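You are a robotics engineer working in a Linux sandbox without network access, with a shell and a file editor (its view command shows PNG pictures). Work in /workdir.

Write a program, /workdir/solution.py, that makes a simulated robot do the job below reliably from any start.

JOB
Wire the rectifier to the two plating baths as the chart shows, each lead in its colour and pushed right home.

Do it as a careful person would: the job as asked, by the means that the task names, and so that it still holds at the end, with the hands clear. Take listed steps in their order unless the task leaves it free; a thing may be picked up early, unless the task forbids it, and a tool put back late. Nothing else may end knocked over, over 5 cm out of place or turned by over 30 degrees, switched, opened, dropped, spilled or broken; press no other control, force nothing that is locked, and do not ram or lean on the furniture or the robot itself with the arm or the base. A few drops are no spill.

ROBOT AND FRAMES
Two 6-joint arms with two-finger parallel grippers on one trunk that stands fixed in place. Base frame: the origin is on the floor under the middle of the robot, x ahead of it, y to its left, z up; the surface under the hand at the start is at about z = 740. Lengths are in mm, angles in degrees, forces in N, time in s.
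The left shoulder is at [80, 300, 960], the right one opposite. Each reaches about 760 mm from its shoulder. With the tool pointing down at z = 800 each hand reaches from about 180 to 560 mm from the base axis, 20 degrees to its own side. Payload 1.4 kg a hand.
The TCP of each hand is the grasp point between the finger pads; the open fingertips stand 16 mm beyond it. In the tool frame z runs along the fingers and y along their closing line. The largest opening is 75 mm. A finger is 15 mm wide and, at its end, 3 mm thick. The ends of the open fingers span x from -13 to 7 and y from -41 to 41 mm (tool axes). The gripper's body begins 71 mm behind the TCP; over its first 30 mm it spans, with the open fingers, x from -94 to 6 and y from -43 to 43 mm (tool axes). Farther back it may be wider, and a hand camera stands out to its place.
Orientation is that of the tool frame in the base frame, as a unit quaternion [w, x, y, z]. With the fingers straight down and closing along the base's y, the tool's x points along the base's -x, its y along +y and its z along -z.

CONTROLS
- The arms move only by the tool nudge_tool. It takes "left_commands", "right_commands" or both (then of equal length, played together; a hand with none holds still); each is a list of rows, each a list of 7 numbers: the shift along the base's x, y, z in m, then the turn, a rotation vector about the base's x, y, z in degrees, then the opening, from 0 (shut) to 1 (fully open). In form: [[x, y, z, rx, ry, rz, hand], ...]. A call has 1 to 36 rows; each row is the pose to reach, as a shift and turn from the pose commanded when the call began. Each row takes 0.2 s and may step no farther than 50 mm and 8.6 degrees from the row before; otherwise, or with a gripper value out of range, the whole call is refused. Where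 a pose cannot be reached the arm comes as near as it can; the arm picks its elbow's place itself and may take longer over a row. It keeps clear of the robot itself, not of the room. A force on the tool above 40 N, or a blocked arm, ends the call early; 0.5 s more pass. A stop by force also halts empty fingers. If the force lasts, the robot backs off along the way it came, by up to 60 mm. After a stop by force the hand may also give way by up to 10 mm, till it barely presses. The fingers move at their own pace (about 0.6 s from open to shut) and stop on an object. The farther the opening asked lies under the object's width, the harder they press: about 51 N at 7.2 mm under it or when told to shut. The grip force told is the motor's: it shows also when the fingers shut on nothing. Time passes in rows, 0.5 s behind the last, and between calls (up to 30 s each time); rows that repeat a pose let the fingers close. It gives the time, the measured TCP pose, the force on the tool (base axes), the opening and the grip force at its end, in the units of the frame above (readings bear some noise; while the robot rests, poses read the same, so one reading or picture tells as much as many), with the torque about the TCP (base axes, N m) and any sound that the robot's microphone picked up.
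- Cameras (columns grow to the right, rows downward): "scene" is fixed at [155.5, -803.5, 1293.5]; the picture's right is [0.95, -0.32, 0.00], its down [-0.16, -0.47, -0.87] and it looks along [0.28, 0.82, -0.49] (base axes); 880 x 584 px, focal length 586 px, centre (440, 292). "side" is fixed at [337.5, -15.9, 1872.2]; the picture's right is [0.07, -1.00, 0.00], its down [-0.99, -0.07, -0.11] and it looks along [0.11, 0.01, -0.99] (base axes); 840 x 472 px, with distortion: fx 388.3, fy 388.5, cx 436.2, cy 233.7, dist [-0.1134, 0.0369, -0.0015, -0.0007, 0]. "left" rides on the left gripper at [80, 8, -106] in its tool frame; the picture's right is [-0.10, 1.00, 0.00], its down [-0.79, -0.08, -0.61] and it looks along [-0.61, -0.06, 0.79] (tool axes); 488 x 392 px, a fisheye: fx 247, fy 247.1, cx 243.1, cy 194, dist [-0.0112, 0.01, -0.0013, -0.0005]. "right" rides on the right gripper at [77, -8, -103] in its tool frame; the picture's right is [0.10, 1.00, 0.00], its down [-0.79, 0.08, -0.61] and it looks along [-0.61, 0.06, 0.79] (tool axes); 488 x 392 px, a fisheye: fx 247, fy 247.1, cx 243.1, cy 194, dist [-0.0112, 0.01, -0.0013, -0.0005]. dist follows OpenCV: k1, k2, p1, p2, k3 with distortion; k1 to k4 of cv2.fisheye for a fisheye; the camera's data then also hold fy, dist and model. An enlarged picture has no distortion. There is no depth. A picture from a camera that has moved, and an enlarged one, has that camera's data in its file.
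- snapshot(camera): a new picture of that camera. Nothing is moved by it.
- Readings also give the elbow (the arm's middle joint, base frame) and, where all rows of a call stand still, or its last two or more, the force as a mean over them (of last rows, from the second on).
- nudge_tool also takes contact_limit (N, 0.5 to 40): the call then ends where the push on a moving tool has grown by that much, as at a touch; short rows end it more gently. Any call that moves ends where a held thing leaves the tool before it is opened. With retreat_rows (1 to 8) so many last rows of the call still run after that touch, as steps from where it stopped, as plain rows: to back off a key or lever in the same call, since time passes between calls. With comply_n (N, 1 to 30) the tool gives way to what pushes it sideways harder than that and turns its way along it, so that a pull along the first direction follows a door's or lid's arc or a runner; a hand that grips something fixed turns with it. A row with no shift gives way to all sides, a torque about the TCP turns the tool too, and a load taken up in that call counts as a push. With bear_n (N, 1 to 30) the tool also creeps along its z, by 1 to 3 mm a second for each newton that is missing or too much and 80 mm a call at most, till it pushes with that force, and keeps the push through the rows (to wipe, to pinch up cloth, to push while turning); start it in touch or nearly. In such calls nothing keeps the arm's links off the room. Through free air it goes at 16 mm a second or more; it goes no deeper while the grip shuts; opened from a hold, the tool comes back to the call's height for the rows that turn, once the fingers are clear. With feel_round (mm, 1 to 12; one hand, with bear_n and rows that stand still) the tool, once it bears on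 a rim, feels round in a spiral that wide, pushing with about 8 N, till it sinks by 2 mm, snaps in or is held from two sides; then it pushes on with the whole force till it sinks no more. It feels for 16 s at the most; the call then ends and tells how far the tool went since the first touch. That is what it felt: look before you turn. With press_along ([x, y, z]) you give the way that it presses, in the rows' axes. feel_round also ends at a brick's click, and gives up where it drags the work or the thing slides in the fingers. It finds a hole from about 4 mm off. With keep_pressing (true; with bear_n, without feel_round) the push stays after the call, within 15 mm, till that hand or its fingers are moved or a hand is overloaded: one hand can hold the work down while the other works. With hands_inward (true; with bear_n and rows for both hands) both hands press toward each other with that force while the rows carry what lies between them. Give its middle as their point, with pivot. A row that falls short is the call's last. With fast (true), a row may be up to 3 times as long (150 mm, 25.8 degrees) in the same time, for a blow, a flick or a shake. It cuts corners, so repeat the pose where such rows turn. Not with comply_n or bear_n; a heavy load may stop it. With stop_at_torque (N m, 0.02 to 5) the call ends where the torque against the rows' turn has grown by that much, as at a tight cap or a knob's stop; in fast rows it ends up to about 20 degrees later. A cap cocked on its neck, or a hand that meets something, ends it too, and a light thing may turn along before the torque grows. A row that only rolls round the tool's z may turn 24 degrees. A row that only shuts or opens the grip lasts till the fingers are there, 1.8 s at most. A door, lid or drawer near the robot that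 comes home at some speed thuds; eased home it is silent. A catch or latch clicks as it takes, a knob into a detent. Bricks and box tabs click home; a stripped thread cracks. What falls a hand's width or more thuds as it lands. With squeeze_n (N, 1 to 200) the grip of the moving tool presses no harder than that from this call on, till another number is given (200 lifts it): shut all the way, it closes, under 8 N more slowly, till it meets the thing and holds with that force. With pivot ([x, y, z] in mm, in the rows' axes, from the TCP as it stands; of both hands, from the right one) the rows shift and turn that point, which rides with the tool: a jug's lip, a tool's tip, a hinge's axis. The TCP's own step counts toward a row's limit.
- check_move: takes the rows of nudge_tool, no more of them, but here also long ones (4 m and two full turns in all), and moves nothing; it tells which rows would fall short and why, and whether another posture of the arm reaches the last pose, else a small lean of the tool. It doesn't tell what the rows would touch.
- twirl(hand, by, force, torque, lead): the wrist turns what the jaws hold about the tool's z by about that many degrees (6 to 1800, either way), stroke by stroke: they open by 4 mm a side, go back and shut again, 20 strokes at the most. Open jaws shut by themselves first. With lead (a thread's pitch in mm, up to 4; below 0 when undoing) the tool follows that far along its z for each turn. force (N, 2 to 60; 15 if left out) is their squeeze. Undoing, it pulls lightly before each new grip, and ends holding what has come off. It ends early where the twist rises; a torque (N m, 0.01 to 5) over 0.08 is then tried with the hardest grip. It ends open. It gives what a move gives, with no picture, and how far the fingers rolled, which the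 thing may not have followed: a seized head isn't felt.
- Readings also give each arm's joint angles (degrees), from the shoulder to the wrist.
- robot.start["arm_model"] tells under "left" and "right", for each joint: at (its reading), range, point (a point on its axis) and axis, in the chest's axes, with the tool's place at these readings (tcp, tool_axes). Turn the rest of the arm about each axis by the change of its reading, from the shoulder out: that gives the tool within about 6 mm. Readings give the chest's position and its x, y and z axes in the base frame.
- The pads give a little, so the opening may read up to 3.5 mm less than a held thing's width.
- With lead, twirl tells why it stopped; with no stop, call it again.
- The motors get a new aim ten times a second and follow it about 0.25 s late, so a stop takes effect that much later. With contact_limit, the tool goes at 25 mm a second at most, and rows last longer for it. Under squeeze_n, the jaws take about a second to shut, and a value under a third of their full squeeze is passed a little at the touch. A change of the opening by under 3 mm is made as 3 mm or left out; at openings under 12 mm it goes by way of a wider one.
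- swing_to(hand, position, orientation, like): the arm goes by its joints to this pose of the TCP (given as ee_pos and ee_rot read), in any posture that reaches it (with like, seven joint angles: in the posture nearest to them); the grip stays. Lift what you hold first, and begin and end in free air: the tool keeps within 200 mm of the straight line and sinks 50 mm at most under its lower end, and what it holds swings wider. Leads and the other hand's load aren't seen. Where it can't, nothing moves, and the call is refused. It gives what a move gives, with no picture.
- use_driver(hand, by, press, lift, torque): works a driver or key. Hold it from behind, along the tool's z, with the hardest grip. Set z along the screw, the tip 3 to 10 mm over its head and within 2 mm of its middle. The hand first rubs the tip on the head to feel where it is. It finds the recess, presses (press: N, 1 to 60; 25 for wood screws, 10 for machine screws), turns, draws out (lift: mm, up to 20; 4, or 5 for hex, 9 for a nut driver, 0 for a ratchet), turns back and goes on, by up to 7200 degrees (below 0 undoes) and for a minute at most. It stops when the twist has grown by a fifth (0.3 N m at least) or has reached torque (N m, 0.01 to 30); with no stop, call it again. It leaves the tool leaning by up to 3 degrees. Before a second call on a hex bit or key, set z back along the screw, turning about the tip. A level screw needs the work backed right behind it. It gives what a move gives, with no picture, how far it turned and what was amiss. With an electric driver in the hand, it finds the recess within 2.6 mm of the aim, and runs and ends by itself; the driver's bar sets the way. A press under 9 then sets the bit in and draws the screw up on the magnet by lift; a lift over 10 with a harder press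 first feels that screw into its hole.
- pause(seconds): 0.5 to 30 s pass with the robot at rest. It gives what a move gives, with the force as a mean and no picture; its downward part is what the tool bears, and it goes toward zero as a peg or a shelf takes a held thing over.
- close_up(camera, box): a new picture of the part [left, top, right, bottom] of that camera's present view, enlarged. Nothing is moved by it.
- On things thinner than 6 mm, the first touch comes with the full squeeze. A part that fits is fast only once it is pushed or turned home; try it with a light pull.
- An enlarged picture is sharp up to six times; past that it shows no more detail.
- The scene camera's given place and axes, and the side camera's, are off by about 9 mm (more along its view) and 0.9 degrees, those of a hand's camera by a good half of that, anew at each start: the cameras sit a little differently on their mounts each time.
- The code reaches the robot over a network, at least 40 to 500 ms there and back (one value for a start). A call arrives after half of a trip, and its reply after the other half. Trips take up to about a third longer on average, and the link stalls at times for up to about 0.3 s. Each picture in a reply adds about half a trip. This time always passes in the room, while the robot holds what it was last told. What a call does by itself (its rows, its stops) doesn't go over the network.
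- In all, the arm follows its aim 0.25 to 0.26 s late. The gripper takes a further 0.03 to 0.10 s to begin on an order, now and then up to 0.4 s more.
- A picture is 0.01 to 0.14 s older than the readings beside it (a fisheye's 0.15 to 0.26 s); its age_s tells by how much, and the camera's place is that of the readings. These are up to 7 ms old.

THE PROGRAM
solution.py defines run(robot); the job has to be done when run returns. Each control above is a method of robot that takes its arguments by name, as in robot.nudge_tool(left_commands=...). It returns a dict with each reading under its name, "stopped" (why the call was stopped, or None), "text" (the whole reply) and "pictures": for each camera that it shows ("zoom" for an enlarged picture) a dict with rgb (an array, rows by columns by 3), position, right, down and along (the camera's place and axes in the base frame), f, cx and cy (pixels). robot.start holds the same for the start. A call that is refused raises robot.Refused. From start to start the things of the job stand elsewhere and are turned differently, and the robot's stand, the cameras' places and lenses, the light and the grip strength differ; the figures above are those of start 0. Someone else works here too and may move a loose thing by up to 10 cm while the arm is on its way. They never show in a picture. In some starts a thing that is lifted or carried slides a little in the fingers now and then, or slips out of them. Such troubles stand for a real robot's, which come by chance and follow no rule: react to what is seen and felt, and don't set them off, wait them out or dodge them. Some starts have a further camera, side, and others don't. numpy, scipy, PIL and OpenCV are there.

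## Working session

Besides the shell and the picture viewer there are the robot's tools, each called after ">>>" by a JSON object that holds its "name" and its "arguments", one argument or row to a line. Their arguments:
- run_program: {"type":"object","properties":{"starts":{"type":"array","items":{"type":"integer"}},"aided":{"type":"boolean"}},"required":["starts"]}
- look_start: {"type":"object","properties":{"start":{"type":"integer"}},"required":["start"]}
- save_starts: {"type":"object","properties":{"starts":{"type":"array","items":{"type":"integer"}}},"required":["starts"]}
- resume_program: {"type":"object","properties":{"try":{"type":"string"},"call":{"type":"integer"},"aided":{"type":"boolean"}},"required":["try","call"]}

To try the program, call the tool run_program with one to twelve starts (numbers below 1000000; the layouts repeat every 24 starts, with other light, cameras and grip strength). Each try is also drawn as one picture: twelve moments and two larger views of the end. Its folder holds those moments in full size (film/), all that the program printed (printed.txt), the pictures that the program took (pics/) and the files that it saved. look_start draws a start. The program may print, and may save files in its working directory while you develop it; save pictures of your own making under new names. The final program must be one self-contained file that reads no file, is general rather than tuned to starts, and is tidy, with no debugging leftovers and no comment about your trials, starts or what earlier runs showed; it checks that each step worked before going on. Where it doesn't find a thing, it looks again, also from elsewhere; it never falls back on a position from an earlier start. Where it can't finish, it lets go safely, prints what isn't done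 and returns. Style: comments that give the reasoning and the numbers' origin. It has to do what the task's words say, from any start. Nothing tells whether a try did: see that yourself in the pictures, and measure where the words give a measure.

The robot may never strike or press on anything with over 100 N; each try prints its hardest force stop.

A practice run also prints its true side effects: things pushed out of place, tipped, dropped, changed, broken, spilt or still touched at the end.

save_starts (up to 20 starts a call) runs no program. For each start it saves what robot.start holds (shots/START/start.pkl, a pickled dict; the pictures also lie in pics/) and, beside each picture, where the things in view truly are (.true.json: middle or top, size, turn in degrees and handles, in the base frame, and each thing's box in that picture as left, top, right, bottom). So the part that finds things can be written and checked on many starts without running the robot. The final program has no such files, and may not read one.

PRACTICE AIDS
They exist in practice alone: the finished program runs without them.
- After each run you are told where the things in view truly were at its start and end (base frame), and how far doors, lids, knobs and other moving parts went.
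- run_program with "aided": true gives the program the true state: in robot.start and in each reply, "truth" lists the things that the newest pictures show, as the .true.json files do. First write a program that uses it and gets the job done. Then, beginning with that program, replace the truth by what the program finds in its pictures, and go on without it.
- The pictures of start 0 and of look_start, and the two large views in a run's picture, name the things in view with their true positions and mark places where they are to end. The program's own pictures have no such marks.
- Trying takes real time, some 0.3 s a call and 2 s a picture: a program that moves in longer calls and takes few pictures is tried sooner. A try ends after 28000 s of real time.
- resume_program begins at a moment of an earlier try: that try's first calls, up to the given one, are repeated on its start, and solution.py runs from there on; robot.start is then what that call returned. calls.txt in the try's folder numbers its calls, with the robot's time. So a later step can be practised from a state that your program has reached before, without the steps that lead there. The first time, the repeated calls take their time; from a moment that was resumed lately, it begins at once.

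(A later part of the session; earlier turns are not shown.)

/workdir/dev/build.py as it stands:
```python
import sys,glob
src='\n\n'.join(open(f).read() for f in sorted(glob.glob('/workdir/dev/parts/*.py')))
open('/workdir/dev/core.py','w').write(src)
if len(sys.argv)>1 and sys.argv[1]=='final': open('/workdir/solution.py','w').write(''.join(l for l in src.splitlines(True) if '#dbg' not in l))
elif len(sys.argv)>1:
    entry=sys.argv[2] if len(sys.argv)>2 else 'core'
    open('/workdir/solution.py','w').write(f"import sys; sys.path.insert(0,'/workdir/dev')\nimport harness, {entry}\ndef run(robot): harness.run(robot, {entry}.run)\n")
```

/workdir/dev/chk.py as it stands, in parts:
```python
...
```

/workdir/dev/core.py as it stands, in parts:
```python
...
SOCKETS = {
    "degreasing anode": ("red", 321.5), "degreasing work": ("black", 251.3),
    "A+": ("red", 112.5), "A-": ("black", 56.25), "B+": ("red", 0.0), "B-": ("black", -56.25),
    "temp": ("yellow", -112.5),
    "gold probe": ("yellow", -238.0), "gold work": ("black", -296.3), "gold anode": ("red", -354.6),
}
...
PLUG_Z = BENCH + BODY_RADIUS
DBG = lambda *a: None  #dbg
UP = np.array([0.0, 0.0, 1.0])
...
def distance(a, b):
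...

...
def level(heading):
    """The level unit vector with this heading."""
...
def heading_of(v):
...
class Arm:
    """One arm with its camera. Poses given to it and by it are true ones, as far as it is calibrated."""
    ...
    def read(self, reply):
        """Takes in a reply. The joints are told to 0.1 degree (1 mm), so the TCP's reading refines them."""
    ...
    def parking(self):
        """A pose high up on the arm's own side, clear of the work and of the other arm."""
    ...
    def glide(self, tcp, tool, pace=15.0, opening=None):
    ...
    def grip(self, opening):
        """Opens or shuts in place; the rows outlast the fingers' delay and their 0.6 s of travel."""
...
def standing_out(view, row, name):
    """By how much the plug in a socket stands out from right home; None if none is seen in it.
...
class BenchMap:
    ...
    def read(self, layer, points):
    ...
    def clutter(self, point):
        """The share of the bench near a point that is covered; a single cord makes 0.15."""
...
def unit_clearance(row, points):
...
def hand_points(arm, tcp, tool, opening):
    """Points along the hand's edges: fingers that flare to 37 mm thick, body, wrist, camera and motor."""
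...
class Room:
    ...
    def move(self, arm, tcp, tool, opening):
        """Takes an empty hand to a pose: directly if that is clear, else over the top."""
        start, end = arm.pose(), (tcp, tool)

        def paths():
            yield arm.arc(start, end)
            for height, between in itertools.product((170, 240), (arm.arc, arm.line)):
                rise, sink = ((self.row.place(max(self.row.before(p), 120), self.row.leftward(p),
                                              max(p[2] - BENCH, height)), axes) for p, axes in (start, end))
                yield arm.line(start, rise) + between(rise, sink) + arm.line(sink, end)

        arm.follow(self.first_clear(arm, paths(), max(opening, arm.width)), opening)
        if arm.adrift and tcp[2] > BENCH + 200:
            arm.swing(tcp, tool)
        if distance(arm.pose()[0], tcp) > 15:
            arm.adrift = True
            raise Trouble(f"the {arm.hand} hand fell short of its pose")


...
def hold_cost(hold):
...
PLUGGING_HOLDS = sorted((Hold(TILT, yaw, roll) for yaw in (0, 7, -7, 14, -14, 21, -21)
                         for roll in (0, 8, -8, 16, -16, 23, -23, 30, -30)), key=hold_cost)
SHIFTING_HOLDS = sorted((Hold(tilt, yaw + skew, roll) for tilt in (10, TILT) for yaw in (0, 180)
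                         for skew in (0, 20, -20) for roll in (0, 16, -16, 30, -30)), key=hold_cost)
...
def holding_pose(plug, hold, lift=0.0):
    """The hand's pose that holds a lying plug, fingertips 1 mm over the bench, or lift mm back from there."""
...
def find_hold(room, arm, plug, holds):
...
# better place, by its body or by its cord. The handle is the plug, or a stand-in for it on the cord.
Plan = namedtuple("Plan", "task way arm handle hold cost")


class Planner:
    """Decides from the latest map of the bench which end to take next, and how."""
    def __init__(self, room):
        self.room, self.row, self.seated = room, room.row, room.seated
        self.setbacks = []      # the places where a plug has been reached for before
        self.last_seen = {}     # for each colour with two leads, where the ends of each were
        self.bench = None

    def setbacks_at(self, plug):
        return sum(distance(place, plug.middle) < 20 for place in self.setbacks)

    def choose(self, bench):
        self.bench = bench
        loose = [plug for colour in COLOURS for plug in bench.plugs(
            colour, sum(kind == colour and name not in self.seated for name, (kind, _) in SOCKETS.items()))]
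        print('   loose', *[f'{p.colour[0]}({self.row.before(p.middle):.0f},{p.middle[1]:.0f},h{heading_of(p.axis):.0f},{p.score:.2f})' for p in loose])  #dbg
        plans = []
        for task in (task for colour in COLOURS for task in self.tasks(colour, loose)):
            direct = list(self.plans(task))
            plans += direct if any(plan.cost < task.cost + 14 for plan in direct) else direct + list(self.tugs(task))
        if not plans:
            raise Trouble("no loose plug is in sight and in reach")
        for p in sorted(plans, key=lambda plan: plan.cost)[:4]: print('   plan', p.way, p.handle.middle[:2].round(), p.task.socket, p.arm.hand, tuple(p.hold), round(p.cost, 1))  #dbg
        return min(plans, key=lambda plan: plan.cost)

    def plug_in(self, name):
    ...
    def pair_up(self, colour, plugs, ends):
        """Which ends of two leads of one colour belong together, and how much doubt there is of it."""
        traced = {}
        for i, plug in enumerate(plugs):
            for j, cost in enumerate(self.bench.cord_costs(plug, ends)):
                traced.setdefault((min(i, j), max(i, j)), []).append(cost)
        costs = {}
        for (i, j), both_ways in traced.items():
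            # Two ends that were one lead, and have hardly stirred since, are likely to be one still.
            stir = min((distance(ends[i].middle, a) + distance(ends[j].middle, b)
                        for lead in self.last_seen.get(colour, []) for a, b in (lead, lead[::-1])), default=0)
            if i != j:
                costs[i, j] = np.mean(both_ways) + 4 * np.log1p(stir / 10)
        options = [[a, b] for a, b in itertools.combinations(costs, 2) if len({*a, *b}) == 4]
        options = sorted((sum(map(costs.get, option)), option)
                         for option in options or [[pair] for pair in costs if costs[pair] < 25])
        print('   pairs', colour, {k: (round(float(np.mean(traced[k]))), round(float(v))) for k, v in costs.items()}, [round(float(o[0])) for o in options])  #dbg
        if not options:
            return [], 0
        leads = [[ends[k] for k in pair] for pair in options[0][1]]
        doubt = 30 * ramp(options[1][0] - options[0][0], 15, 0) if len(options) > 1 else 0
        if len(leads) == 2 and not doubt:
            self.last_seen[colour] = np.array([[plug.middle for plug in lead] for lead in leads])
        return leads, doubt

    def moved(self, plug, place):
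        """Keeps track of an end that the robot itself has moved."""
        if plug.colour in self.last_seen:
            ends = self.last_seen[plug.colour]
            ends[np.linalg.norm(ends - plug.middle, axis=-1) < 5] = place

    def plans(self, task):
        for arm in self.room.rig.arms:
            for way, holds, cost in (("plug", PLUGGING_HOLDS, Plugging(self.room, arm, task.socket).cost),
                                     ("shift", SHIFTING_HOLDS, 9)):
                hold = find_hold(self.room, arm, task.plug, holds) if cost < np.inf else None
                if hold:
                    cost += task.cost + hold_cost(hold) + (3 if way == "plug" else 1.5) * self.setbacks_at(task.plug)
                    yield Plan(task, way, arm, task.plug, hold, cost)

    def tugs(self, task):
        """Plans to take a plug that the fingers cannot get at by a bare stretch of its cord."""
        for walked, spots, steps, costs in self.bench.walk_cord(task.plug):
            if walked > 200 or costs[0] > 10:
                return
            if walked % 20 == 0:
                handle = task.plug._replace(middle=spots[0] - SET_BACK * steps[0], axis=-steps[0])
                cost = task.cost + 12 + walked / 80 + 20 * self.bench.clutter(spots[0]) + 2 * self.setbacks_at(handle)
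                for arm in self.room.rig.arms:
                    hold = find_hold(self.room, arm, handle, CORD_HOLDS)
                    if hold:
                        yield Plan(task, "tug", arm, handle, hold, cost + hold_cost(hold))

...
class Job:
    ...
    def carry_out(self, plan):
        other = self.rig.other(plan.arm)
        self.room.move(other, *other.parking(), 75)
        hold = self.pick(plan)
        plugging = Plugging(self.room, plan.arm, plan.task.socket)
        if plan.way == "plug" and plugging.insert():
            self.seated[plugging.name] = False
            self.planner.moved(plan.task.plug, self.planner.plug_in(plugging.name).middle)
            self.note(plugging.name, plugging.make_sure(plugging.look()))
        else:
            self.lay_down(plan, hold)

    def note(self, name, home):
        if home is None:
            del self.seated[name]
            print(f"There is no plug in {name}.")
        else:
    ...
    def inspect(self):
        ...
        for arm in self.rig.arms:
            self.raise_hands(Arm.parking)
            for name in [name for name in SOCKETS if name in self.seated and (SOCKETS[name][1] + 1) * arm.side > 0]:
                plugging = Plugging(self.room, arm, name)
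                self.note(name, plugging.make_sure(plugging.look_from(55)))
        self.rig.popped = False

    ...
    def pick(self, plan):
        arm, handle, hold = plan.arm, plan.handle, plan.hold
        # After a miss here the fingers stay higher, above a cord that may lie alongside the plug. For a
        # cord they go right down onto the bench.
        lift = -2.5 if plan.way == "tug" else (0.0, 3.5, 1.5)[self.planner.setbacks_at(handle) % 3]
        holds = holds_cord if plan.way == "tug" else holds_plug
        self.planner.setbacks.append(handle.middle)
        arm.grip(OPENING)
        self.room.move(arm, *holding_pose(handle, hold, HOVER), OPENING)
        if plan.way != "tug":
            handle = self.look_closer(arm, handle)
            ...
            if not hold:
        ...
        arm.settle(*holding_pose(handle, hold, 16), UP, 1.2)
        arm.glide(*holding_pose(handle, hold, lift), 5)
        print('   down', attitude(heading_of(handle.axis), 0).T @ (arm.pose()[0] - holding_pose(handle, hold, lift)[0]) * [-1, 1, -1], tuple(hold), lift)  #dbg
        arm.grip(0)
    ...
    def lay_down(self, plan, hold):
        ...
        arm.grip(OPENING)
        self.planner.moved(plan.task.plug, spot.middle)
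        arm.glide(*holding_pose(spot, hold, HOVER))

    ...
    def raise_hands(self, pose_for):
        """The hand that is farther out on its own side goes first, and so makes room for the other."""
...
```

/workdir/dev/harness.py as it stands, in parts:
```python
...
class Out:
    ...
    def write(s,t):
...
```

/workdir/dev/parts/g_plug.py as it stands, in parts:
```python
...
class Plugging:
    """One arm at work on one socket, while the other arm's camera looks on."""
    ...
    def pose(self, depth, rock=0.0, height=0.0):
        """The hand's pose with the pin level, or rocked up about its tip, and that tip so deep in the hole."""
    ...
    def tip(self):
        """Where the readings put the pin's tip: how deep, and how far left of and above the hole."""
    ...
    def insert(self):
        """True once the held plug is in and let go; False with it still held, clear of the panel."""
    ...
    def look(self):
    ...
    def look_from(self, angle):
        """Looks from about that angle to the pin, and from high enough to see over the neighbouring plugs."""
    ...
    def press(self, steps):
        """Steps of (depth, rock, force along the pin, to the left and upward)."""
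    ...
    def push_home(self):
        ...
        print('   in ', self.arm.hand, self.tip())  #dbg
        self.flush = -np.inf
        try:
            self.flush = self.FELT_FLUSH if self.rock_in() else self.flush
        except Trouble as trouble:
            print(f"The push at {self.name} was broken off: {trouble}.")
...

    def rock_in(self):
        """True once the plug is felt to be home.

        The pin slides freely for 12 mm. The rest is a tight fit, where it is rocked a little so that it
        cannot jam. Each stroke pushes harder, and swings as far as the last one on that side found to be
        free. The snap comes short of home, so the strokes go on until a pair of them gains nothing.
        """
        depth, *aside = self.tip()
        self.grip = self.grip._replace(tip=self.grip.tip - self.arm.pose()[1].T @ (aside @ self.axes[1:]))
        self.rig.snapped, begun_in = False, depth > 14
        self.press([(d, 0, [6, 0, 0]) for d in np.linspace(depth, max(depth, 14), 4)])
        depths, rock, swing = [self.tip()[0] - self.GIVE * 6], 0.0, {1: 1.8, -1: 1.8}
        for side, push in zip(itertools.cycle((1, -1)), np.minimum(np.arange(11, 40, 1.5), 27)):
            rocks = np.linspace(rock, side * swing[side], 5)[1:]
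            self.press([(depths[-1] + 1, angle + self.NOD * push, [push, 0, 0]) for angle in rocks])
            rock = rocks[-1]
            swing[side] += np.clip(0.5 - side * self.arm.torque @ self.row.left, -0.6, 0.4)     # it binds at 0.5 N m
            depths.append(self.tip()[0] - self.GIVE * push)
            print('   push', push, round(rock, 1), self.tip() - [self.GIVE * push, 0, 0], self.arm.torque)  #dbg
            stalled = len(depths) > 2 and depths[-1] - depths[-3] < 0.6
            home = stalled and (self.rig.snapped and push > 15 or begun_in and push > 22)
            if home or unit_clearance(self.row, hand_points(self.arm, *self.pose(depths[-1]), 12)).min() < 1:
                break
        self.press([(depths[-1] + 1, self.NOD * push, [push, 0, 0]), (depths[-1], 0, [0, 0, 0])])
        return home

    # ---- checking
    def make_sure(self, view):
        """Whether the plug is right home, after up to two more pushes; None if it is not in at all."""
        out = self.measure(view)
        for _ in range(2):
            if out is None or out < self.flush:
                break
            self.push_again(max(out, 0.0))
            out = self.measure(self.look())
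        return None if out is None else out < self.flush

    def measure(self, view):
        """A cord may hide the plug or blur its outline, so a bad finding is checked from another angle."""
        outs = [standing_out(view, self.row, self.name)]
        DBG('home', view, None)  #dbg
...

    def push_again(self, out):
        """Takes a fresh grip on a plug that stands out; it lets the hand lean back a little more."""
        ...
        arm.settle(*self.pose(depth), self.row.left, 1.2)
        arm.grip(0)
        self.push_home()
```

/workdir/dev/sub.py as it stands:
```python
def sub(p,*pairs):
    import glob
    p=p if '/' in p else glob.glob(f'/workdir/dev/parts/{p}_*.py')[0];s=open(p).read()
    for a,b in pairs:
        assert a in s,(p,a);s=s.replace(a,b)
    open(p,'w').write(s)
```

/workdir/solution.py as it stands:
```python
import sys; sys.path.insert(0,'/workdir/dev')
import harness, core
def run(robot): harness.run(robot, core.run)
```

```bash
cd /workdir/dev && python3 - <<'E'
from sub import sub
s=open('parts/g_plug.py').read()
a=s.index('    def rock_in(self):');b=s.index('    def push_again(self, out):')
s=s[:a]+'''    def rock_in(self):
        """True once the plug is felt to be home.

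        The pin slides freely for 12 mm. The rest is a tight fit that takes 12 to 21 N, so the push grows
        stroke by stroke, while the plug is rocked by 2 degrees so that it cannot jam. The snap comes
        short of home, so the strokes go on after it until one of them gains nothing.
        """
        depth, *aside = self.tip()
        self.grip = self.grip._replace(tip=self.grip.tip - self.arm.pose()[1].T @ (aside @ self.axes[1:]))
        self.rig.snapped, begun_in = False, depth > 14
        self.press([(d, 0, [6, 0, 0]) for d in np.linspace(depth, max(depth, 14), 4)])
        depth, push, home = self.tip()[0] - self.GIVE * 6, 9.0, False
        for stroke in range(14):
            steady = self.rig.snapped and push > 16 or begun_in and push > 21
            push = push if steady else min(push + 2.5, 22 + stroke / 2)
            self.press([(depth + 1, rock + self.NOD * push, [push, 0, 0]) for rock in (-1, 0.5, 1.6, 0.3, -1, -2.3)])
            gain, depth = self.tip()[0] - self.GIVE * push - np.array([depth, 0])
            print('   push', push, self.tip() - [self.GIVE * push, 0, 0], self.arm.torque)  #dbg
            home = steady and gain < 0.4
            if home or unit_clearance(self.row, hand_points(self.arm, *self.pose(depth), 12)).min() < 1:
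                break
        self.press([(depth, 0, [push / 2, 0, 0]), (depth, 0, [0, 0, 0])])
        return home

    # ---- checking
    def make_sure(self, view):
        """Whether the plug is right home, after up to two more pushes; None if it is not in at all."""
        out = self.measure(view)
        for _ in range(2):
            if out is None or self.is_flush(out):
                break
            self.push_again(max(out, 0.0))
            out = self.measure(self.look())
        return None if out is None else self.is_flush(out)

    def is_flush(self, out):
        return -2 * self.flush < out < self.flush

    def measure(self, view):
        """A cord may hide the plug or blur its outline, so a bad finding is checked from another angle."""
        outs = [standing_out(view, self.row, self.name)]
        DBG('home', view, None)  #dbg
        if outs[0] is None or not self.is_flush(outs[0]):
            outs.append(standing_out(self.look_from(66), self.row, self.name))
        print('   out', self.name, [o and round(float(o), 1) for o in outs])  #dbg
        return min((out for out in outs if out is not None), key=abs, default=None)

'''+s[b:]
open('parts/g_plug.py','w').write(s)
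sub('g',('''        self.flush = -np.inf
        try:
            self.flush = self.FELT_FLUSH if self.rock_in() else self.flush
''','''        try:
            if self.rock_in():
                self.flush = self.FELT_FLUSH
'''))
sub('e',('''        start, end = arm.pose(), (tcp, tool)

        def paths():
            yield arm.arc''','''        start, end = arm.pose(), (tcp, tool)
        if distance(start[0], tcp) < 8 and distance(start[1], tool) < 0.05 and opening == arm.opening:
            return

        def paths():
            yield arm.arc'''))
sub('e',('''        if distance(start[0], tcp) < 8 and distance(start[1], tool) < 0.05 and opening == arm.opening:
            return
''','''        there = distance(start[0], tcp) < 8 and distance(start[1], tool) < 0.05
        if there and opening == arm.opening and not arm.adrift:
            return
'''))
sub('h',('''        costs = {}
        for (i, j), both_ways in traced.items():
            # Two ends that were one lead, and have hardly stirred since, are likely to be one still.
            stir = min((distance(ends[i].middle, a) + distance(ends[j].middle, b)
                        for lead in self.last_seen.get(colour, []) for a, b in (lead, lead[::-1])), default=0)
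            if i != j:
                costs[i, j] = np.mean(both_ways) + 4 * np.log1p(stir / 10)
''','''        costs = {(i, j): np.mean(both_ways) + self.change(colour, ends[i], ends[j])
                 for (i, j), both_ways in traced.items() if i != j}
'''),
("for option in options or [[pair] for pair in costs if costs[pair] < 25])","for option in options or [[pair] for pair in costs if len(costs) > 1 or costs[pair] < 70])"),
('''    def moved(self, plug, place):''','''    def change(self, colour, *ends):
        """How far two ends must have strayed if they are one of the leads as last seen.

        Curled and crossing cords mislead the eye, so this counts for more than their look: a stray of
        40 mm as much as a cord that cannot be followed at all. A plug in a socket does not stray.
        """
        weights = np.array([1 if end.middle[2] < PLUG_Z + 10 else 100 for end in ends])
        strays = [weights * np.linalg.norm([end.middle for end in ends] - order, axis=1)
                  for lead in self.last_seen.get(colour, []) for order in (lead, lead[::-1])]
        return min((25 * np.log1p(stray / 10).sum() for stray in strays), default=0)

    def moved(self, plug, place):'''),
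('''        self.setbacks = []      # the places where a plug has been reached for before
''','''        self.attempts = []
'''),
('''    def setbacks_at(self, plug):
        return sum(distance(place, plug.middle) < 20 for place in self.setbacks)
''','''    def attempts_at(self, handle):
        return [attempt for attempt in self.attempts if attempt.plan.handle.colour == handle.colour
                and distance(attempt.plan.handle.middle, handle.middle) < 30]

    def plan(self, task, way, arm, handle, hold, effort):
        """What has failed at a place is liked less, most of all with the same hand and in the same way."""
        setbacks = sum(5 if (old.way, old.arm) == (way, arm) else 1.5 for old, _ in self.attempts_at(handle))
        return Plan(task, way, arm, handle, hold, task.cost + (effort + hold_cost(hold) + setbacks) / 2)
'''),
('''Plan = namedtuple("Plan", "task way arm handle hold cost")
''','''Plan = namedtuple("Plan", "task way arm handle hold cost")
# A plan that was begun, and the opening at which the fingers stopped, if it came to that.
Attempt = namedtuple("Attempt", "plan width")
'''),
("any(plan.cost < task.cost + 14 for","any(plan.cost < task.cost + 7 for"),
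('''            for way, holds, cost in (("plug", PLUGGING_HOLDS, Plugging(self.room, arm, task.socket).cost),
                                     ("shift", SHIFTING_HOLDS, 9)):
                hold = find_hold(self.room, arm, task.plug, holds) if cost < np.inf else None
                if hold:
                    cost += task.cost + hold_cost(hold) + (3 if way == "plug" else 1.5) * self.setbacks_at(task.plug)
                    yield Plan(task, way, arm, task.plug, hold, cost)
''','''            for way, holds, effort in (("plug", PLUGGING_HOLDS, Plugging(self.room, arm, task.socket).cost),
                                       ("shift", SHIFTING_HOLDS, 9)):
                hold = find_hold(self.room, arm, task.plug, holds) if effort < np.inf else None
                if hold:
                    yield self.plan(task, way, arm, task.plug, hold, effort)
'''),
('''                cost = task.cost + 12 + walked / 80 + 20 * self.bench.clutter(spots[0]) + 2 * self.setbacks_at(handle)
''','''                effort = 12 + walked / 80 + 20 * self.bench.clutter(spots[0])
'''),
('''yield Plan(task, "tug", arm, handle, hold, cost + hold_cost(hold))''','''yield self.plan(task, "tug", arm, handle, hold, effort)'''),
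('''        # After a miss here the fingers stay higher, above a cord that may lie alongside the plug. For a
        # cord they go right down onto the bench.
        lift = -2.5 if plan.way == "tug" else (0.0, 3.5, 1.5)[self.planner.setbacks_at(handle) % 3]
        holds = holds_cord if plan.way == "tug" else holds_plug
        self.planner.setbacks.append(handle.middle)
''','''        holds = holds_cord if plan.way == "tug" else holds_plug
        widths = [width for _, width in self.planner.attempts_at(handle) if width is not None]
        self.planner.attempts.append(Attempt(plan, None))
'''),
('''        arm.glide(*holding_pose(handle, hold, lift), 5)
''','''        # If a cord alongside was caught last time, the fingers stay above it. After a miss, for a cord,
        # and where a roll leaves one finger high, they bear on the bench, which rules out errors of height.
        lift = 3.5 if widths and widths[-1] > 13 else 0.0
        arm.glide(*holding_pose(handle, hold, lift), 5)
        if not lift and (plan.way == "tug" or abs(hold.roll) > 10 or widths and widths[-1] < 10):
            arm.press([(*holding_pose(handle, hold, -2), -3 * UP)])
'''),
('''        arm.grip(0)
        print('   shut\'''','''        arm.grip(0)
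        self.planner.attempts[-1] = Attempt(plan, arm.width)
        print('   shut\''''),
('''        if plan.way == "plug" and plugging.insert():
            self.seated[plugging.name] = False
            self.planner.moved(plan.task.plug, self.planner.plug_in(plugging.name).middle)
            self.note(plugging.name, plugging.make_sure(plugging.look()))
        else:
            self.lay_down(plan, hold)
''','''        try:
            if plan.way == "plug" and plugging.insert():
                self.seated[plugging.name] = False
            else:
                self.lay_down(plan, hold)
        finally:
            self.planner.moved(plan.task.plug, self.planner.plug_in(plugging.name).middle
                               if plugging.name in self.seated else np.r_[plan.arm.pose()[0][:2], PLUG_Z])
        if plugging.name in self.seated:
            self.note(plugging.name, plugging.make_sure(plugging.look()))
'''),
('''        self.planner.moved(plan.task.plug, spot.middle)
''',''),
('''            self.raise_hands(Arm.parking)
            for name in [name for name in SOCKETS if name in self.seated and (SOCKETS[name][1] + 1) * arm.side > 0]:
''','''            self.raise_hands(Arm.parking)
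            for name in [name for name in SOCKETS if name in self.seated and (SOCKETS[name][1] + 1) * arm.side > 0]:
                self.room.move(arm, *arm.parking(), arm.opening)
'''))
E
cd .. && python3 dev/build.py dev && python3 dev/ev3.py | grep -v ": 10"; grep -h " lag " runs/027*/out.txt | awk '{print $3}' | sort -n | tr '\n' ' '; grep -h "lay down" -B9 runs/027_start{2,20,22}/out.txt | grep -v "pairs\|loose" | cut -c1-120 | awk '/ plan /{if(p)next;p=1} !/ plan /{p=0} 1'
```

```text
0: [198,-221,h-108>gold a SHIFT0,0] [55,308,h112>temp -21,-8] 10 2.3s
2: [212,-188,h-97>gold w 14,-23] 8 1.5s
3: [17,-414,h-87>gold a 7,23] 10 2.2s
7: [148,265,h107>degrea -14,16] 10 2.1s
10: [88,-263,h-104>gold a 21,0] [12,-166,h-85>A+ 21,30] 10 2.0s
12: [36,-229,h-94>gold a 14,23] [-6,430,h78>degrea -14,-30] 10 2.3s
14: [255,-287,h-125>gold w 21,-30] [33,196,h100>temp -7,-23] 10 2.1s
20: [252,226,h84>degrea -7,30] [168,-239,h-105>gold p 21,-16] 10 3.0s
22: [9,383,h77>degrea TUG-20,0] 10 2.4s
6.5 6.6 6.9 7.1 8.1 8.9 10.8 11.4 13.7 15.8 24.5 26.1 38.8  443    push 17.0 1.5 [20.37 -0.07  3.55] [-0.01  0.46 -0.02]
 448    out gold work [np.float64(-1.4)]
 448 The black plug is home in gold work.
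 455    plan shift [417. 267.] degreasing anode left (10, 180, 0) 27.8
 460    hover [-0.5 -1.   0. ] 0.0 0.93
 462    down [0.24 0.18 1.87] (10, 180, 0) 0.0
 463    shut [0.94 1.77 1.64] 11.1
 464    lay down [367.69 238.69 746.  ] 75.6642269160026
 475    plan shift [357. 255.] degreasing anode left (10, 180, 0) 30.2
 480    hover [ 0. -3.  0.] -1.5 0.95
 486    down [0.61 0.65 2.01] (10, 180, 0) 0.0
 487    shut [0.82 1.1  1.89] 11.1
 488    lay down [427.42 265.99 746.  ] 74.13705230938368
--
 659 The push at gold work was broken off: the right hand's move ended early (stopped in row 4 (right hand): the arm was
 663    out gold work [np.float64(-0.3)]
 663 The black plug is short of home in gold work.
 672    plan shift [220. 282.] degreasing work left (10, 0, 30) 36.8
 677    hover [-2.  5.  0.] 0.0 0.81
 680    down [-0.62  0.45  3.2 ] (10, 0, 30) 0.0
 681    shut [-0.06  5.02  6.13] 11.1
 682    lay down [366.36 236.76 746.  ] 62.00759771334462
--
 378    plan shift [500. 443.] degreasing anode left (10, 0, -30) 26.4
 383    hover [-1.5  0.5  0. ] 0.0 0.88
 388    down [1.22 1.46 1.93] (10, 0, -30) 0.0
 389    shut [ 3.15 -2.05  4.57] 10.9
 390    lay down [385.51 429.77 746.  ] 66.84131011643528
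```

```bash
cd /workdir/dev && python3 - <<'E'
from sub import sub
sub('h',('''                if any(find_hold(self.room, taker, plug, PLUGGING_HOLDS[:1]) for taker in takers):
                    return handle
''','''                # Once it is let go, its cord may swing the plug round a little.
                swung = [plug._replace(axis=level(heading_of(plug.axis) + more)) for more in (-15, 15)]
                if any(all(find_hold(self.room, taker, each, PLUGGING_HOLDS[:1]) for each in swung) for taker in takers):
                    return handle
'''))
E
cd .. && python3 dev/build.py dev && python3 dev/ev3.py | grep  "<\|SHIFT\|TUG"
```

```text
0: [198,-221,h-108>gold a SHIFT0,0] [55,308,h112>temp -21,-8] 10 2.2s
22: [9,383,h77>degrea TUG-20,0] 10 2.5s
```

>>> {"name": "run_program", "arguments": {
  "starts": [24,34,20,7,14,18,21,15],
  "aided": true
}}

```text
start 24: the program ran to its end; ended at 1064 s after 608 calls; force stops 0; side effects: none; picture: runs/028_start24/film.png
truly, at the start (base frame, mm): red lead middle [512.0, 156.0, 743.0]; red plug middle [503.0, 406.0, 746.0], turned 156.0 degrees; red plug middle [505.0, -95.0, 746.0], turned -1.0 degrees; black lead middle [378.0, 120.0, 742.0]; black plug middle [388.0, 352.0, 746.0], turned 152.0 degrees; black plug middle [336.0, -119.0, 746.0], turned 95.0 degrees; yellow lead middle [501.0, 70.0, 743.0]; yellow plug middle [483.0, 312.0, 746.0], turned -31.0 degrees; yellow plug middle [484.0, -179.0, 746.0], turned 113.0 degrees; black lead middle [316.0, -136.0, 742.0]; black plug middle [289.0, 114.0, 746.0], turned 88.0 degrees; black plug middle [342.0, -387.0, 746.0], turned 78.0 degrees; red lead middle [383.0, 16.0, 743.0]; red plug middle [299.0, 231.0, 746.0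], turned 28.0 degrees; red plug middle [342.0, -223.0, 746.0], turned 71.0 degrees
truly, at the end (base frame, mm): red lead middle [470.0, 141.0, 776.0]; red plug middle [529.0, 320.0, 785.0], turned -87.0 degrees; red plug middle [529.0, 112.0, 785.0], turned 103.0 degrees; black lead middle [429.0, 104.0, 760.0]; black plug middle [529.0, 250.0, 785.0], turned -14.0 degrees; black plug middle [529.0, 56.0, 785.0], turned 120.0 degrees; yellow lead middle [466.0, -94.0, 766.0]; yellow plug middle [529.0, -112.0, 785.0], turned 90.0 degrees; yellow plug middle [529.0, -237.0, 785.0], turned 126.0 degrees; black lead middle [407.0, -181.0, 759.0]; black plug middle [529.0, -56.0, 785.0], turned 19.0 degrees; black plug middle [529.0, -295.0, 785.0], turned 149.0 degrees; red lead middle [459.0, -156.0, 767.0]; red plug middle [529.0, 0.0, 785.0], turned 78.0 degrees; red plug middle [529.0, -353.0, 785.0], turned 175.0 degrees

start 34: the program ran to its end; ended at 985 s after 598 calls; force stops 0; side effects: none; picture: runs/028_start34/film.png
truly, at the start (base frame, mm): red lead middle [447.0, 75.0, 743.0]; red plug middle [354.0, 308.0, 746.0], turned 98.0 degrees; red plug middle [527.0, -163.0, 746.0], turned 10.0 degrees; black lead middle [378.0, 52.0, 743.0]; black plug middle [429.0, 298.0, 746.0], turned 87.0 degrees; black plug middle [333.0, -196.0, 746.0], turned 39.0 degrees; yellow lead middle [477.0, -43.0, 742.0]; yellow plug middle [420.0, 198.0, 749.0], turned -175.0 degrees; yellow plug middle [517.0, -290.0, 746.0], turned 26.0 degrees; black lead middle [317.0, -277.0, 742.0]; black plug middle [299.0, -25.0, 746.0], turned 85.0 degrees; black plug middle [334.0, -528.0, 746.0], turned 77.0 degrees; red lead middle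 [492.0, -12.0, 743.0]; red plug middle [516.0, 238.0, 746.0], turned 113.0 degrees; red plug middle [451.0, -261.0, 746.0], turned 6.0 degrees
truly, at the end (base frame, mm): red lead middle [467.0, 91.0, 768.0]; red plug middle [529.0, 270.0, 785.0], turned -90.0 degrees; red plug middle [529.0, 62.0, 785.0], turned 95.0 degrees; black lead middle [421.0, 86.0, 758.0]; black plug middle [529.0, 200.0, 785.0], turned 31.0 degrees; black plug middle [529.0, 6.0, 785.0], turned 144.0 degrees; yellow lead middle [474.0, -139.0, 766.0]; yellow plug middle [529.0, -162.0, 785.0], turned 89.0 degrees; yellow plug middle [529.0, -287.0, 785.0], turned -105.0 degrees; black lead middle [407.0, -232.0, 760.0]; black plug middle [529.0, -106.0, 785.0], turned 4.0 degrees; black plug middle [529.0, -345.0, 785.0], turned 81.0 degrees; red lead middle [467.0, -217.0, 769.0]; red plug middle [529.0, -50.0, 785.0], turned 48.0 degrees; red plug middle [529.0, -403.0, 785.0], turned 116.0 degrees

start 20: the program ran to its end; ended at 1090 s after 629 calls; force stops 0; side effects: none; picture: runs/028_start20/film.png
truly, at the start (base frame, mm): red lead middle [411.0, 117.0, 743.0]; red plug middle [405.0, 368.0, 746.0], turned 62.0 degrees; red plug middle [420.0, -135.0, 746.0], turned -88.0 degrees; black lead middle [253.0, -21.0, 742.0]; black plug middle [239.0, 229.0, 746.0], turned 58.0 degrees; black plug middle [298.0, -267.0, 746.0], turned 56.0 degrees; yellow lead middle [356.0, 8.0, 742.0]; yellow plug middle [365.0, 260.0, 746.0], turned 91.0 degrees; yellow plug middle [321.0, -242.0, 746.0], turned 76.0 degrees; black lead middle [257.0, -119.0, 743.0]; black plug middle [268.0, 132.0, 746.0], turned 42.0 degrees; black plug middle [246.0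, -369.0, 746.0], turned -159.0 degrees; red lead middle [389.0, -131.0, 742.0]; red plug middle [445.0, 114.0, 746.0], turned -108.0 degrees; red plug middle [332.0, -376.0, 746.0], turned 14.0 degrees
truly, at the end (base frame, mm): red lead middle [360.0, 192.0, 760.0]; red plug middle [479.0, 320.0, 785.0], turned -144.0 degrees; red plug middle [479.0, 112.0, 785.0], turned -107.0 degrees; black lead middle [352.0, 141.0, 761.0]; black plug middle [479.0, 250.0, 785.0], turned 25.0 degrees; black plug middle [479.0, 56.0, 785.0], turned -121.0 degrees; yellow lead middle [424.0, -153.0, 757.0]; yellow plug middle [479.0, -112.0, 785.0], turned 117.0 degrees; yellow plug middle [479.0, -237.0, 785.0], turned -178.0 degrees; black lead middle [357.0, -181.0, 761.0]; black plug middle [479.0, -56.0, 785.0], turned -48.0 degrees; black plug middle [479.0, -295.0, 785.0], turned 6.0 degrees; red lead middle [405.0, -180.0, 759.0]; red plug middle [479.0, 0.0, 785.0], turned 97.0 degrees; red plug middle [479.0, -353.0, 785.0], turned 136.0 degrees

start 7: the program ran to its end; ended at 854 s after 514 calls; force stops 0; side effects: none; picture: runs/028_start7/film.png
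truly, at the start (base frame, mm): red lead middle [409.0, 10.0, 742.0]; red plug middle [450.0, 258.0, 746.0], turned 108.0 degrees; red plug middle [382.0, -240.0, 746.0], turned 77.0 degrees; black lead middle [465.0, 24.0, 743.0]; black plug middle [392.0, 264.0, 746.0], turned -40.0 degrees; black plug middle [521.0, -222.0, 746.0], turned 71.0 degrees; yellow lead middle [430.0, -198.0, 742.0]; yellow plug middle [442.0, 55.0, 746.0], turned 76.0 degrees; yellow plug middle [431.0, -450.0, 746.0], turned 97.0 degrees; black lead middle [277.0, -128.0, 742.0]; black plug middle [280.0, 123.0, 746.0], turned 83.0 degrees; black plug middle [273.0, -380.0, 746.0], turned 71.0 degrees; red lead middle [340.0, -166.0, 742.0]; red plug middle [359.0, 85.0, 746.0], turned 94.0 degrees; red plug middle [321.0, -418.0, 746.0], turned 64.0 degrees
truly, at the end (base frame, mm): red lead middle [410.0, 144.0, 760.0]; red plug middle [529.0, 270.0, 785.0], turned -92.0 degrees; red plug middle [529.0, 62.0, 785.0], turned 130.0 degrees; black lead middle [413.0, 97.0, 764.0]; black plug middle [529.0, 200.0, 785.0], turned -90.0 degrees; black plug middle [529.0, 6.0, 785.0], turned 158.0 degrees; yellow lead middle [402.0, -242.0, 757.0]; yellow plug middle [529.0, -162.0, 785.0], turned -35.0 degrees; yellow plug middle [529.0, -287.0, 785.0], turned 139.0 degrees; black lead middle [407.0, -232.0, 761.0]; black plug middle [529.0, -106.0, 785.0], turned 17.0 degrees; black plug middle [529.0, -345.0, 785.0], turned 153.0 degrees; red lead middle [433.0, -229.0, 766.0]; red plug middle [529.0, -50.0, 785.0], turned 9.0 degrees; red plug middle [529.0, -403.0, 785.0], turned -147.0 degrees

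start 14: the program ran to its end; ended at 1006 s after 635 calls; force stops 0; side effects: none; picture: runs/028_start14/film.png
truly, at the start (base frame, mm): red lead middle [425.0, 96.0, 742.0]; red plug middle [397.0, 346.0, 746.0], turned 93.0 degrees; red plug middle [468.0, -150.0, 746.0], turned 50.0 degrees; black lead middle [283.0, 44.0, 742.0]; black plug middle [289.0, 295.0, 746.0], turned 93.0 degrees; black plug middle [254.0, -207.0, 746.0], turned 78.0 degrees; yellow lead middle [438.0, -48.0, 743.0]; yellow plug middle [456.0, 194.0, 746.0], turned 125.0 degrees; yellow plug middle [426.0, -287.0, 746.0], turned -179.0 degrees; black lead middle [329.0, -60.0, 743.0]; black plug middle [385.0, 186.0, 746.0], turned 57.0 degrees; black plug middle [233.0, -291.0, 746.0], turned -111.0 degrees; red lead middle [303.0, -151.0, 742.0]; red plug middle [322.0, 100.0, 746.0], turned 88.0 degrees; red plug middle [285.0, -402.0, 746.0], turned 83.0 degrees
truly, at the end (base frame, mm): red lead middle [424.0, 138.0, 775.0]; red plug middle [479.0, 320.0, 785.0], turned -87.0 degrees; red plug middle [479.0, 112.0, 785.0], turned 89.0 degrees; black lead middle [402.0, 98.0, 765.0]; black plug middle [479.0, 250.0, 785.0], turned -92.0 degrees; black plug middle [479.0, 56.0, 785.0], turned 93.0 degrees; yellow lead middle [410.0, -90.0, 769.0]; yellow plug middle [479.0, -112.0, 785.0], turned 85.0 degrees; yellow plug middle [479.0, -237.0, 785.0], turned 125.0 degrees; black lead middle [287.0, -13.0, 735.0]; black plug middle [479.0, -56.0, 785.0], turned 57.0 degrees; black plug middle [172.0, -31.0, 574.0], turned -161.0 degrees; red lead middle [413.0, -148.0, 771.0]; red plug middle [479.0, 0.0, 785.0], turned 35.0 degrees; red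 plug middle [479.0, -353.0, 785.0], turned -96.0 degrees

start 18: the program ran to its end; ended at 876 s after 552 calls; force stops 0; side effects: none; picture: runs/028_start18/film.png
truly, at the start (base frame, mm): red lead middle [424.0, 33.0, 744.0]; red plug middle [451.0, 277.0, 746.0], turned 57.0 degrees; red plug middle [407.0, -206.0, 750.0], turned 169.0 degrees; black lead middle [369.0, 46.0, 742.0]; black plug middle [352.0, 297.0, 746.0], turned 85.0 degrees; black plug middle [386.0, -206.0, 746.0], turned 78.0 degrees; yellow lead middle [431.0, -196.0, 742.0]; yellow plug middle [432.0, 56.0, 746.0], turned 53.0 degrees; yellow plug middle [448.0, -447.0, 746.0], turned 96.0 degrees; black lead middle [307.0, -184.0, 742.0]; black plug middle [323.0, 67.0, 746.0], turned 80.0 degrees; black plug middle [291.0, -435.0, 746.0], turned 68.0 degrees; red lead middle [434.0, -152.0, 743.0]; red plug middle [486.0, 91.0, 746.0], turned 164.0 degrees; red plug middle [387.0, -394.0, 746.0], turned 74.0 degrees
truly, at the end (base frame, mm): red lead middle [476.0, 90.0, 773.0]; red plug middle [529.0, 269.0, 785.0], turned -89.0 degrees; red plug middle [529.0, 62.0, 785.0], turned 89.0 degrees; black lead middle [403.0, 90.0, 761.0]; black plug middle [529.0, 200.0, 785.0], turned 80.0 degrees; black plug middle [529.0, 6.0, 785.0], turned -84.0 degrees; yellow lead middle [461.0, -144.0, 764.0]; yellow plug middle [529.0, -162.0, 785.0], turned -82.0 degrees; yellow plug middle [529.0, -287.0, 785.0], turned 169.0 degrees; black lead middle [407.0, -232.0, 761.0]; black plug middle [529.0, -106.0, 785.0], turned 89.0 degrees; black plug middle [529.0, -345.0, 785.0], turned 129.0 degrees; red lead middle [448.0, -223.0, 756.0]; red plug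 middle [529.0, -50.0, 785.0], turned 10.0 degrees; red plug middle [529.0, -403.0, 785.0], turned 148.0 degrees

start 21: the program ran to its end; ended at 956 s after 544 calls; force stops 0; side effects: none; picture: runs/028_start21/film.png
truly, at the start (base frame, mm): red lead middle [400.0, 64.0, 742.0]; red plug middle [349.0, 310.0, 746.0], turned 110.0 degrees; red plug middle [450.0, -183.0, 746.0], turned 80.0 degrees; black lead middle [277.0, -30.0, 742.0]; black plug middle [294.0, 221.0, 746.0], turned 53.0 degrees; black plug middle [260.0, -282.0, 746.0], turned 65.0 degrees; yellow lead middle [401.0, -172.0, 742.0]; yellow plug middle [383.0, 79.0, 746.0], turned 87.0 degrees; yellow plug middle [420.0, -424.0, 746.0], turned 99.0 degrees; black lead middle [321.0, -30.0, 742.0]; black plug middle [335.0, 214.0, 746.0], turned 141.0 degrees; black plug middle [293.0, -277.0, 746.0], turned 33.0 degrees; red lead middle [343.0, -135.0, 743.0]; red plug middle [300.0, 110.0, 746.0], turned -41.0 degrees; red plug middle [359.0, -385.0, 746.0], turned 60.0 degrees
truly, at the end (base frame, mm): red lead middle [369.0, 143.0, 763.0]; red plug middle [479.0, 270.0, 785.0], turned -90.0 degrees; red plug middle [479.0, 62.0, 785.0], turned 107.0 degrees; black lead middle [352.0, 92.0, 761.0]; black plug middle [479.0, 200.0, 785.0], turned 147.0 degrees; black plug middle [479.0, 6.0, 785.0], turned 114.0 degrees; yellow lead middle [351.0, -244.0, 760.0]; yellow plug middle [479.0, -162.0, 785.0], turned -38.0 degrees; yellow plug middle [479.0, -287.0, 785.0], turned 159.0 degrees; black lead middle [371.0, -221.0, 767.0]; black plug middle [479.0, -106.0, 785.0], turned 124.0 degrees; black plug middle [479.0, -345.0, 785.0], turned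 90.0 degrees; red lead middle [398.0, -226.0, 763.0]; red plug middle [479.0, -50.0, 785.0], turned -67.0 degrees; red plug middle [479.0, -403.0, 785.0], turned -127.0 degrees

start 15: the program ran to its end; ended at 819 s after 517 calls; force stops 0; side effects: none; picture: runs/028_start15/film.png
truly, at the start (base frame, mm): red lead middle [452.0, 140.0, 743.0]; red plug middle [443.0, 392.0, 746.0], turned 82.0 degrees; red plug middle [466.0, -111.0, 746.0], turned -57.0 degrees; black lead middle [322.0, 129.0, 743.0]; black plug middle [321.0, 380.0, 746.0], turned 16.0 degrees; black plug middle [326.0, -121.0, 746.0], turned 154.0 degrees; yellow lead middle [434.0, 9.0, 742.0]; yellow plug middle [424.0, 261.0, 746.0], turned 72.0 degrees; yellow plug middle [460.0, -241.0, 746.0], turned 73.0 degrees; black lead middle [300.0, -35.0, 743.0]; black plug middle [312.0, 216.0, 746.0], turned -59.0 degrees; black plug middle [290.0, -286.0, 746.0], turned 7.0 degrees; red lead middle [464.0, 16.0, 743.0]; red plug middle [515.0, 260.0, 746.0], turned 138.0 degrees; red plug middle [423.0, -227.0, 746.0], turned 12.0 degrees
truly, at the end (base frame, mm): red lead middle [414.0, 288.0, 761.0]; red plug middle [529.0, 420.0, 785.0], turned -25.0 degrees; red plug middle [529.0, 212.0, 785.0], turned -148.0 degrees; black lead middle [402.0, 241.0, 761.0]; black plug middle [529.0, 350.0, 785.0], turned -75.0 degrees; black plug middle [529.0, 156.0, 785.0], turned 130.0 degrees; yellow lead middle [403.0, -96.0, 757.0]; yellow plug middle [529.0, -12.0, 785.0], turned -19.0 degrees; yellow plug middle [529.0, -137.0, 785.0], turned 128.0 degrees; black lead middle [407.0, -87.0, 761.0]; black plug middle [529.0, 44.0, 785.0], turned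 63.0 degrees; black plug middle [529.0, -195.0, 785.0], turned -22.0 degrees; red lead middle [445.0, -70.0, 764.0]; red plug middle [529.0, 100.0, 785.0], turned -44.0 degrees; red plug middle [529.0, -253.0, 785.0], turned -132.0 degrees
```

```bash
cd /workdir && python3 dev/chk.py 028
```

```text
028_start7 home 20 laid 0 lined 10 sways 1 F 14 16 16 14 16 14 16 14 16 11 |  514 wall 1411 cpu 98
028_start14 home 9 laid 2 lined 10 sways 11 F 14 14 14 14 14 14 14 16 14 |  635 wall 2167 cpu 157
      345 Starting this step over: the right hand has no proper hold (opening 3.2 mm).
      514 Starting this step over: no loose plug is in sight and in reach.
      523 Starting this step over: no loose plug is in sight and in reach.
      532 Starting this step over: no loose plug is in sight and in reach.
      541 Starting this step over: no loose plug is in sight and in reach.
      550 Starting this step over: no loose plug is in sight and in reach.
      559 Starting this step over: no loose plug is in sight and in reach.
      568 Starting this step over: no loose plug is in sight and in reach.
      577 Starting this step over: no loose plug is in sight and in reach.
      586 Starting this step over: no loose plug is in sight and in reach.
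      595 Starting this step over: no loose plug is in sight and in reach.
      604 Starting this step over: no loose plug is in sight and in reach.
      613 Starting this step over: no loose plug is in sight and in reach.
      622 Starting this step over: no loose plug is in sight and in reach.
      631 Starting this step over: no loose plug is in sight and in reach.
      635 Not done: no plug is right home in gold work.
028_start15 home 20 laid 0 lined 10 sways 5 F 19 14 19 14 11 11 14 16 19 16 |  517 wall 1435 cpu 100
028_start18 home 20 laid 1 lined 10 sways 3 F 21 21 11 14 14 19 16 11 16 11 |  552 wall 1639 cpu 108
      327    > the left forearm leant on something, up to 10 N stopped in row 4 (left hand): the arm was blocked; the commanded pose is
      327 Starting this step over: the left hand's move ended early (stopped in row 4 (left hand): the arm was blocked; the commanded p
028_start20 home 19 laid 1 lined 10 sways 5 F 19 14 21 16 14 16 11 16 14 16 |  629 wall 1723 cpu 108
      193    > stopped in row 6 (right hand): the arm was blocked; the commanded pose is now the measured one
      212    > stopped in row 6 (right hand): the arm was blocked; the commanded pose is now the measured one
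      231    > stopped in row 6 (right hand): the arm was blocked; the commanded pose is now the measured one
      238 The yellow plug is short of home in temp.
      411    > stopped in row 6 (right hand): the arm was blocked; the commanded pose is now the measured one
      501    > stopped in row 6 (right hand): the arm was blocked; the commanded pose is now the measured one
028_start21 home 20 laid 1 lined 10 sways 4 F 11 19 19 14 14 14 14 14 11 16 |  544 wall 1549 cpu 104
028_start24 home 20 laid 3 lined 10 sways 4 F 11 14 11 16 21 14 19 16 14 14 |  608 wall 1869 cpu 121
028_start34 home 20 laid 0 lined 10 sways 4 F 14 14 11 14 11 14 14 16 14 19 |  598 wall 1884 cpu 152
      112 Starting this step over: there is no room to take the red plug.
      167 Starting this step over: there is no room to take the red plug.
      187 Starting this step over: the left hand has no proper hold (opening 0.0 mm).
      205 Starting this step over: the left hand has no proper hold (opening 0.0 mm).
```

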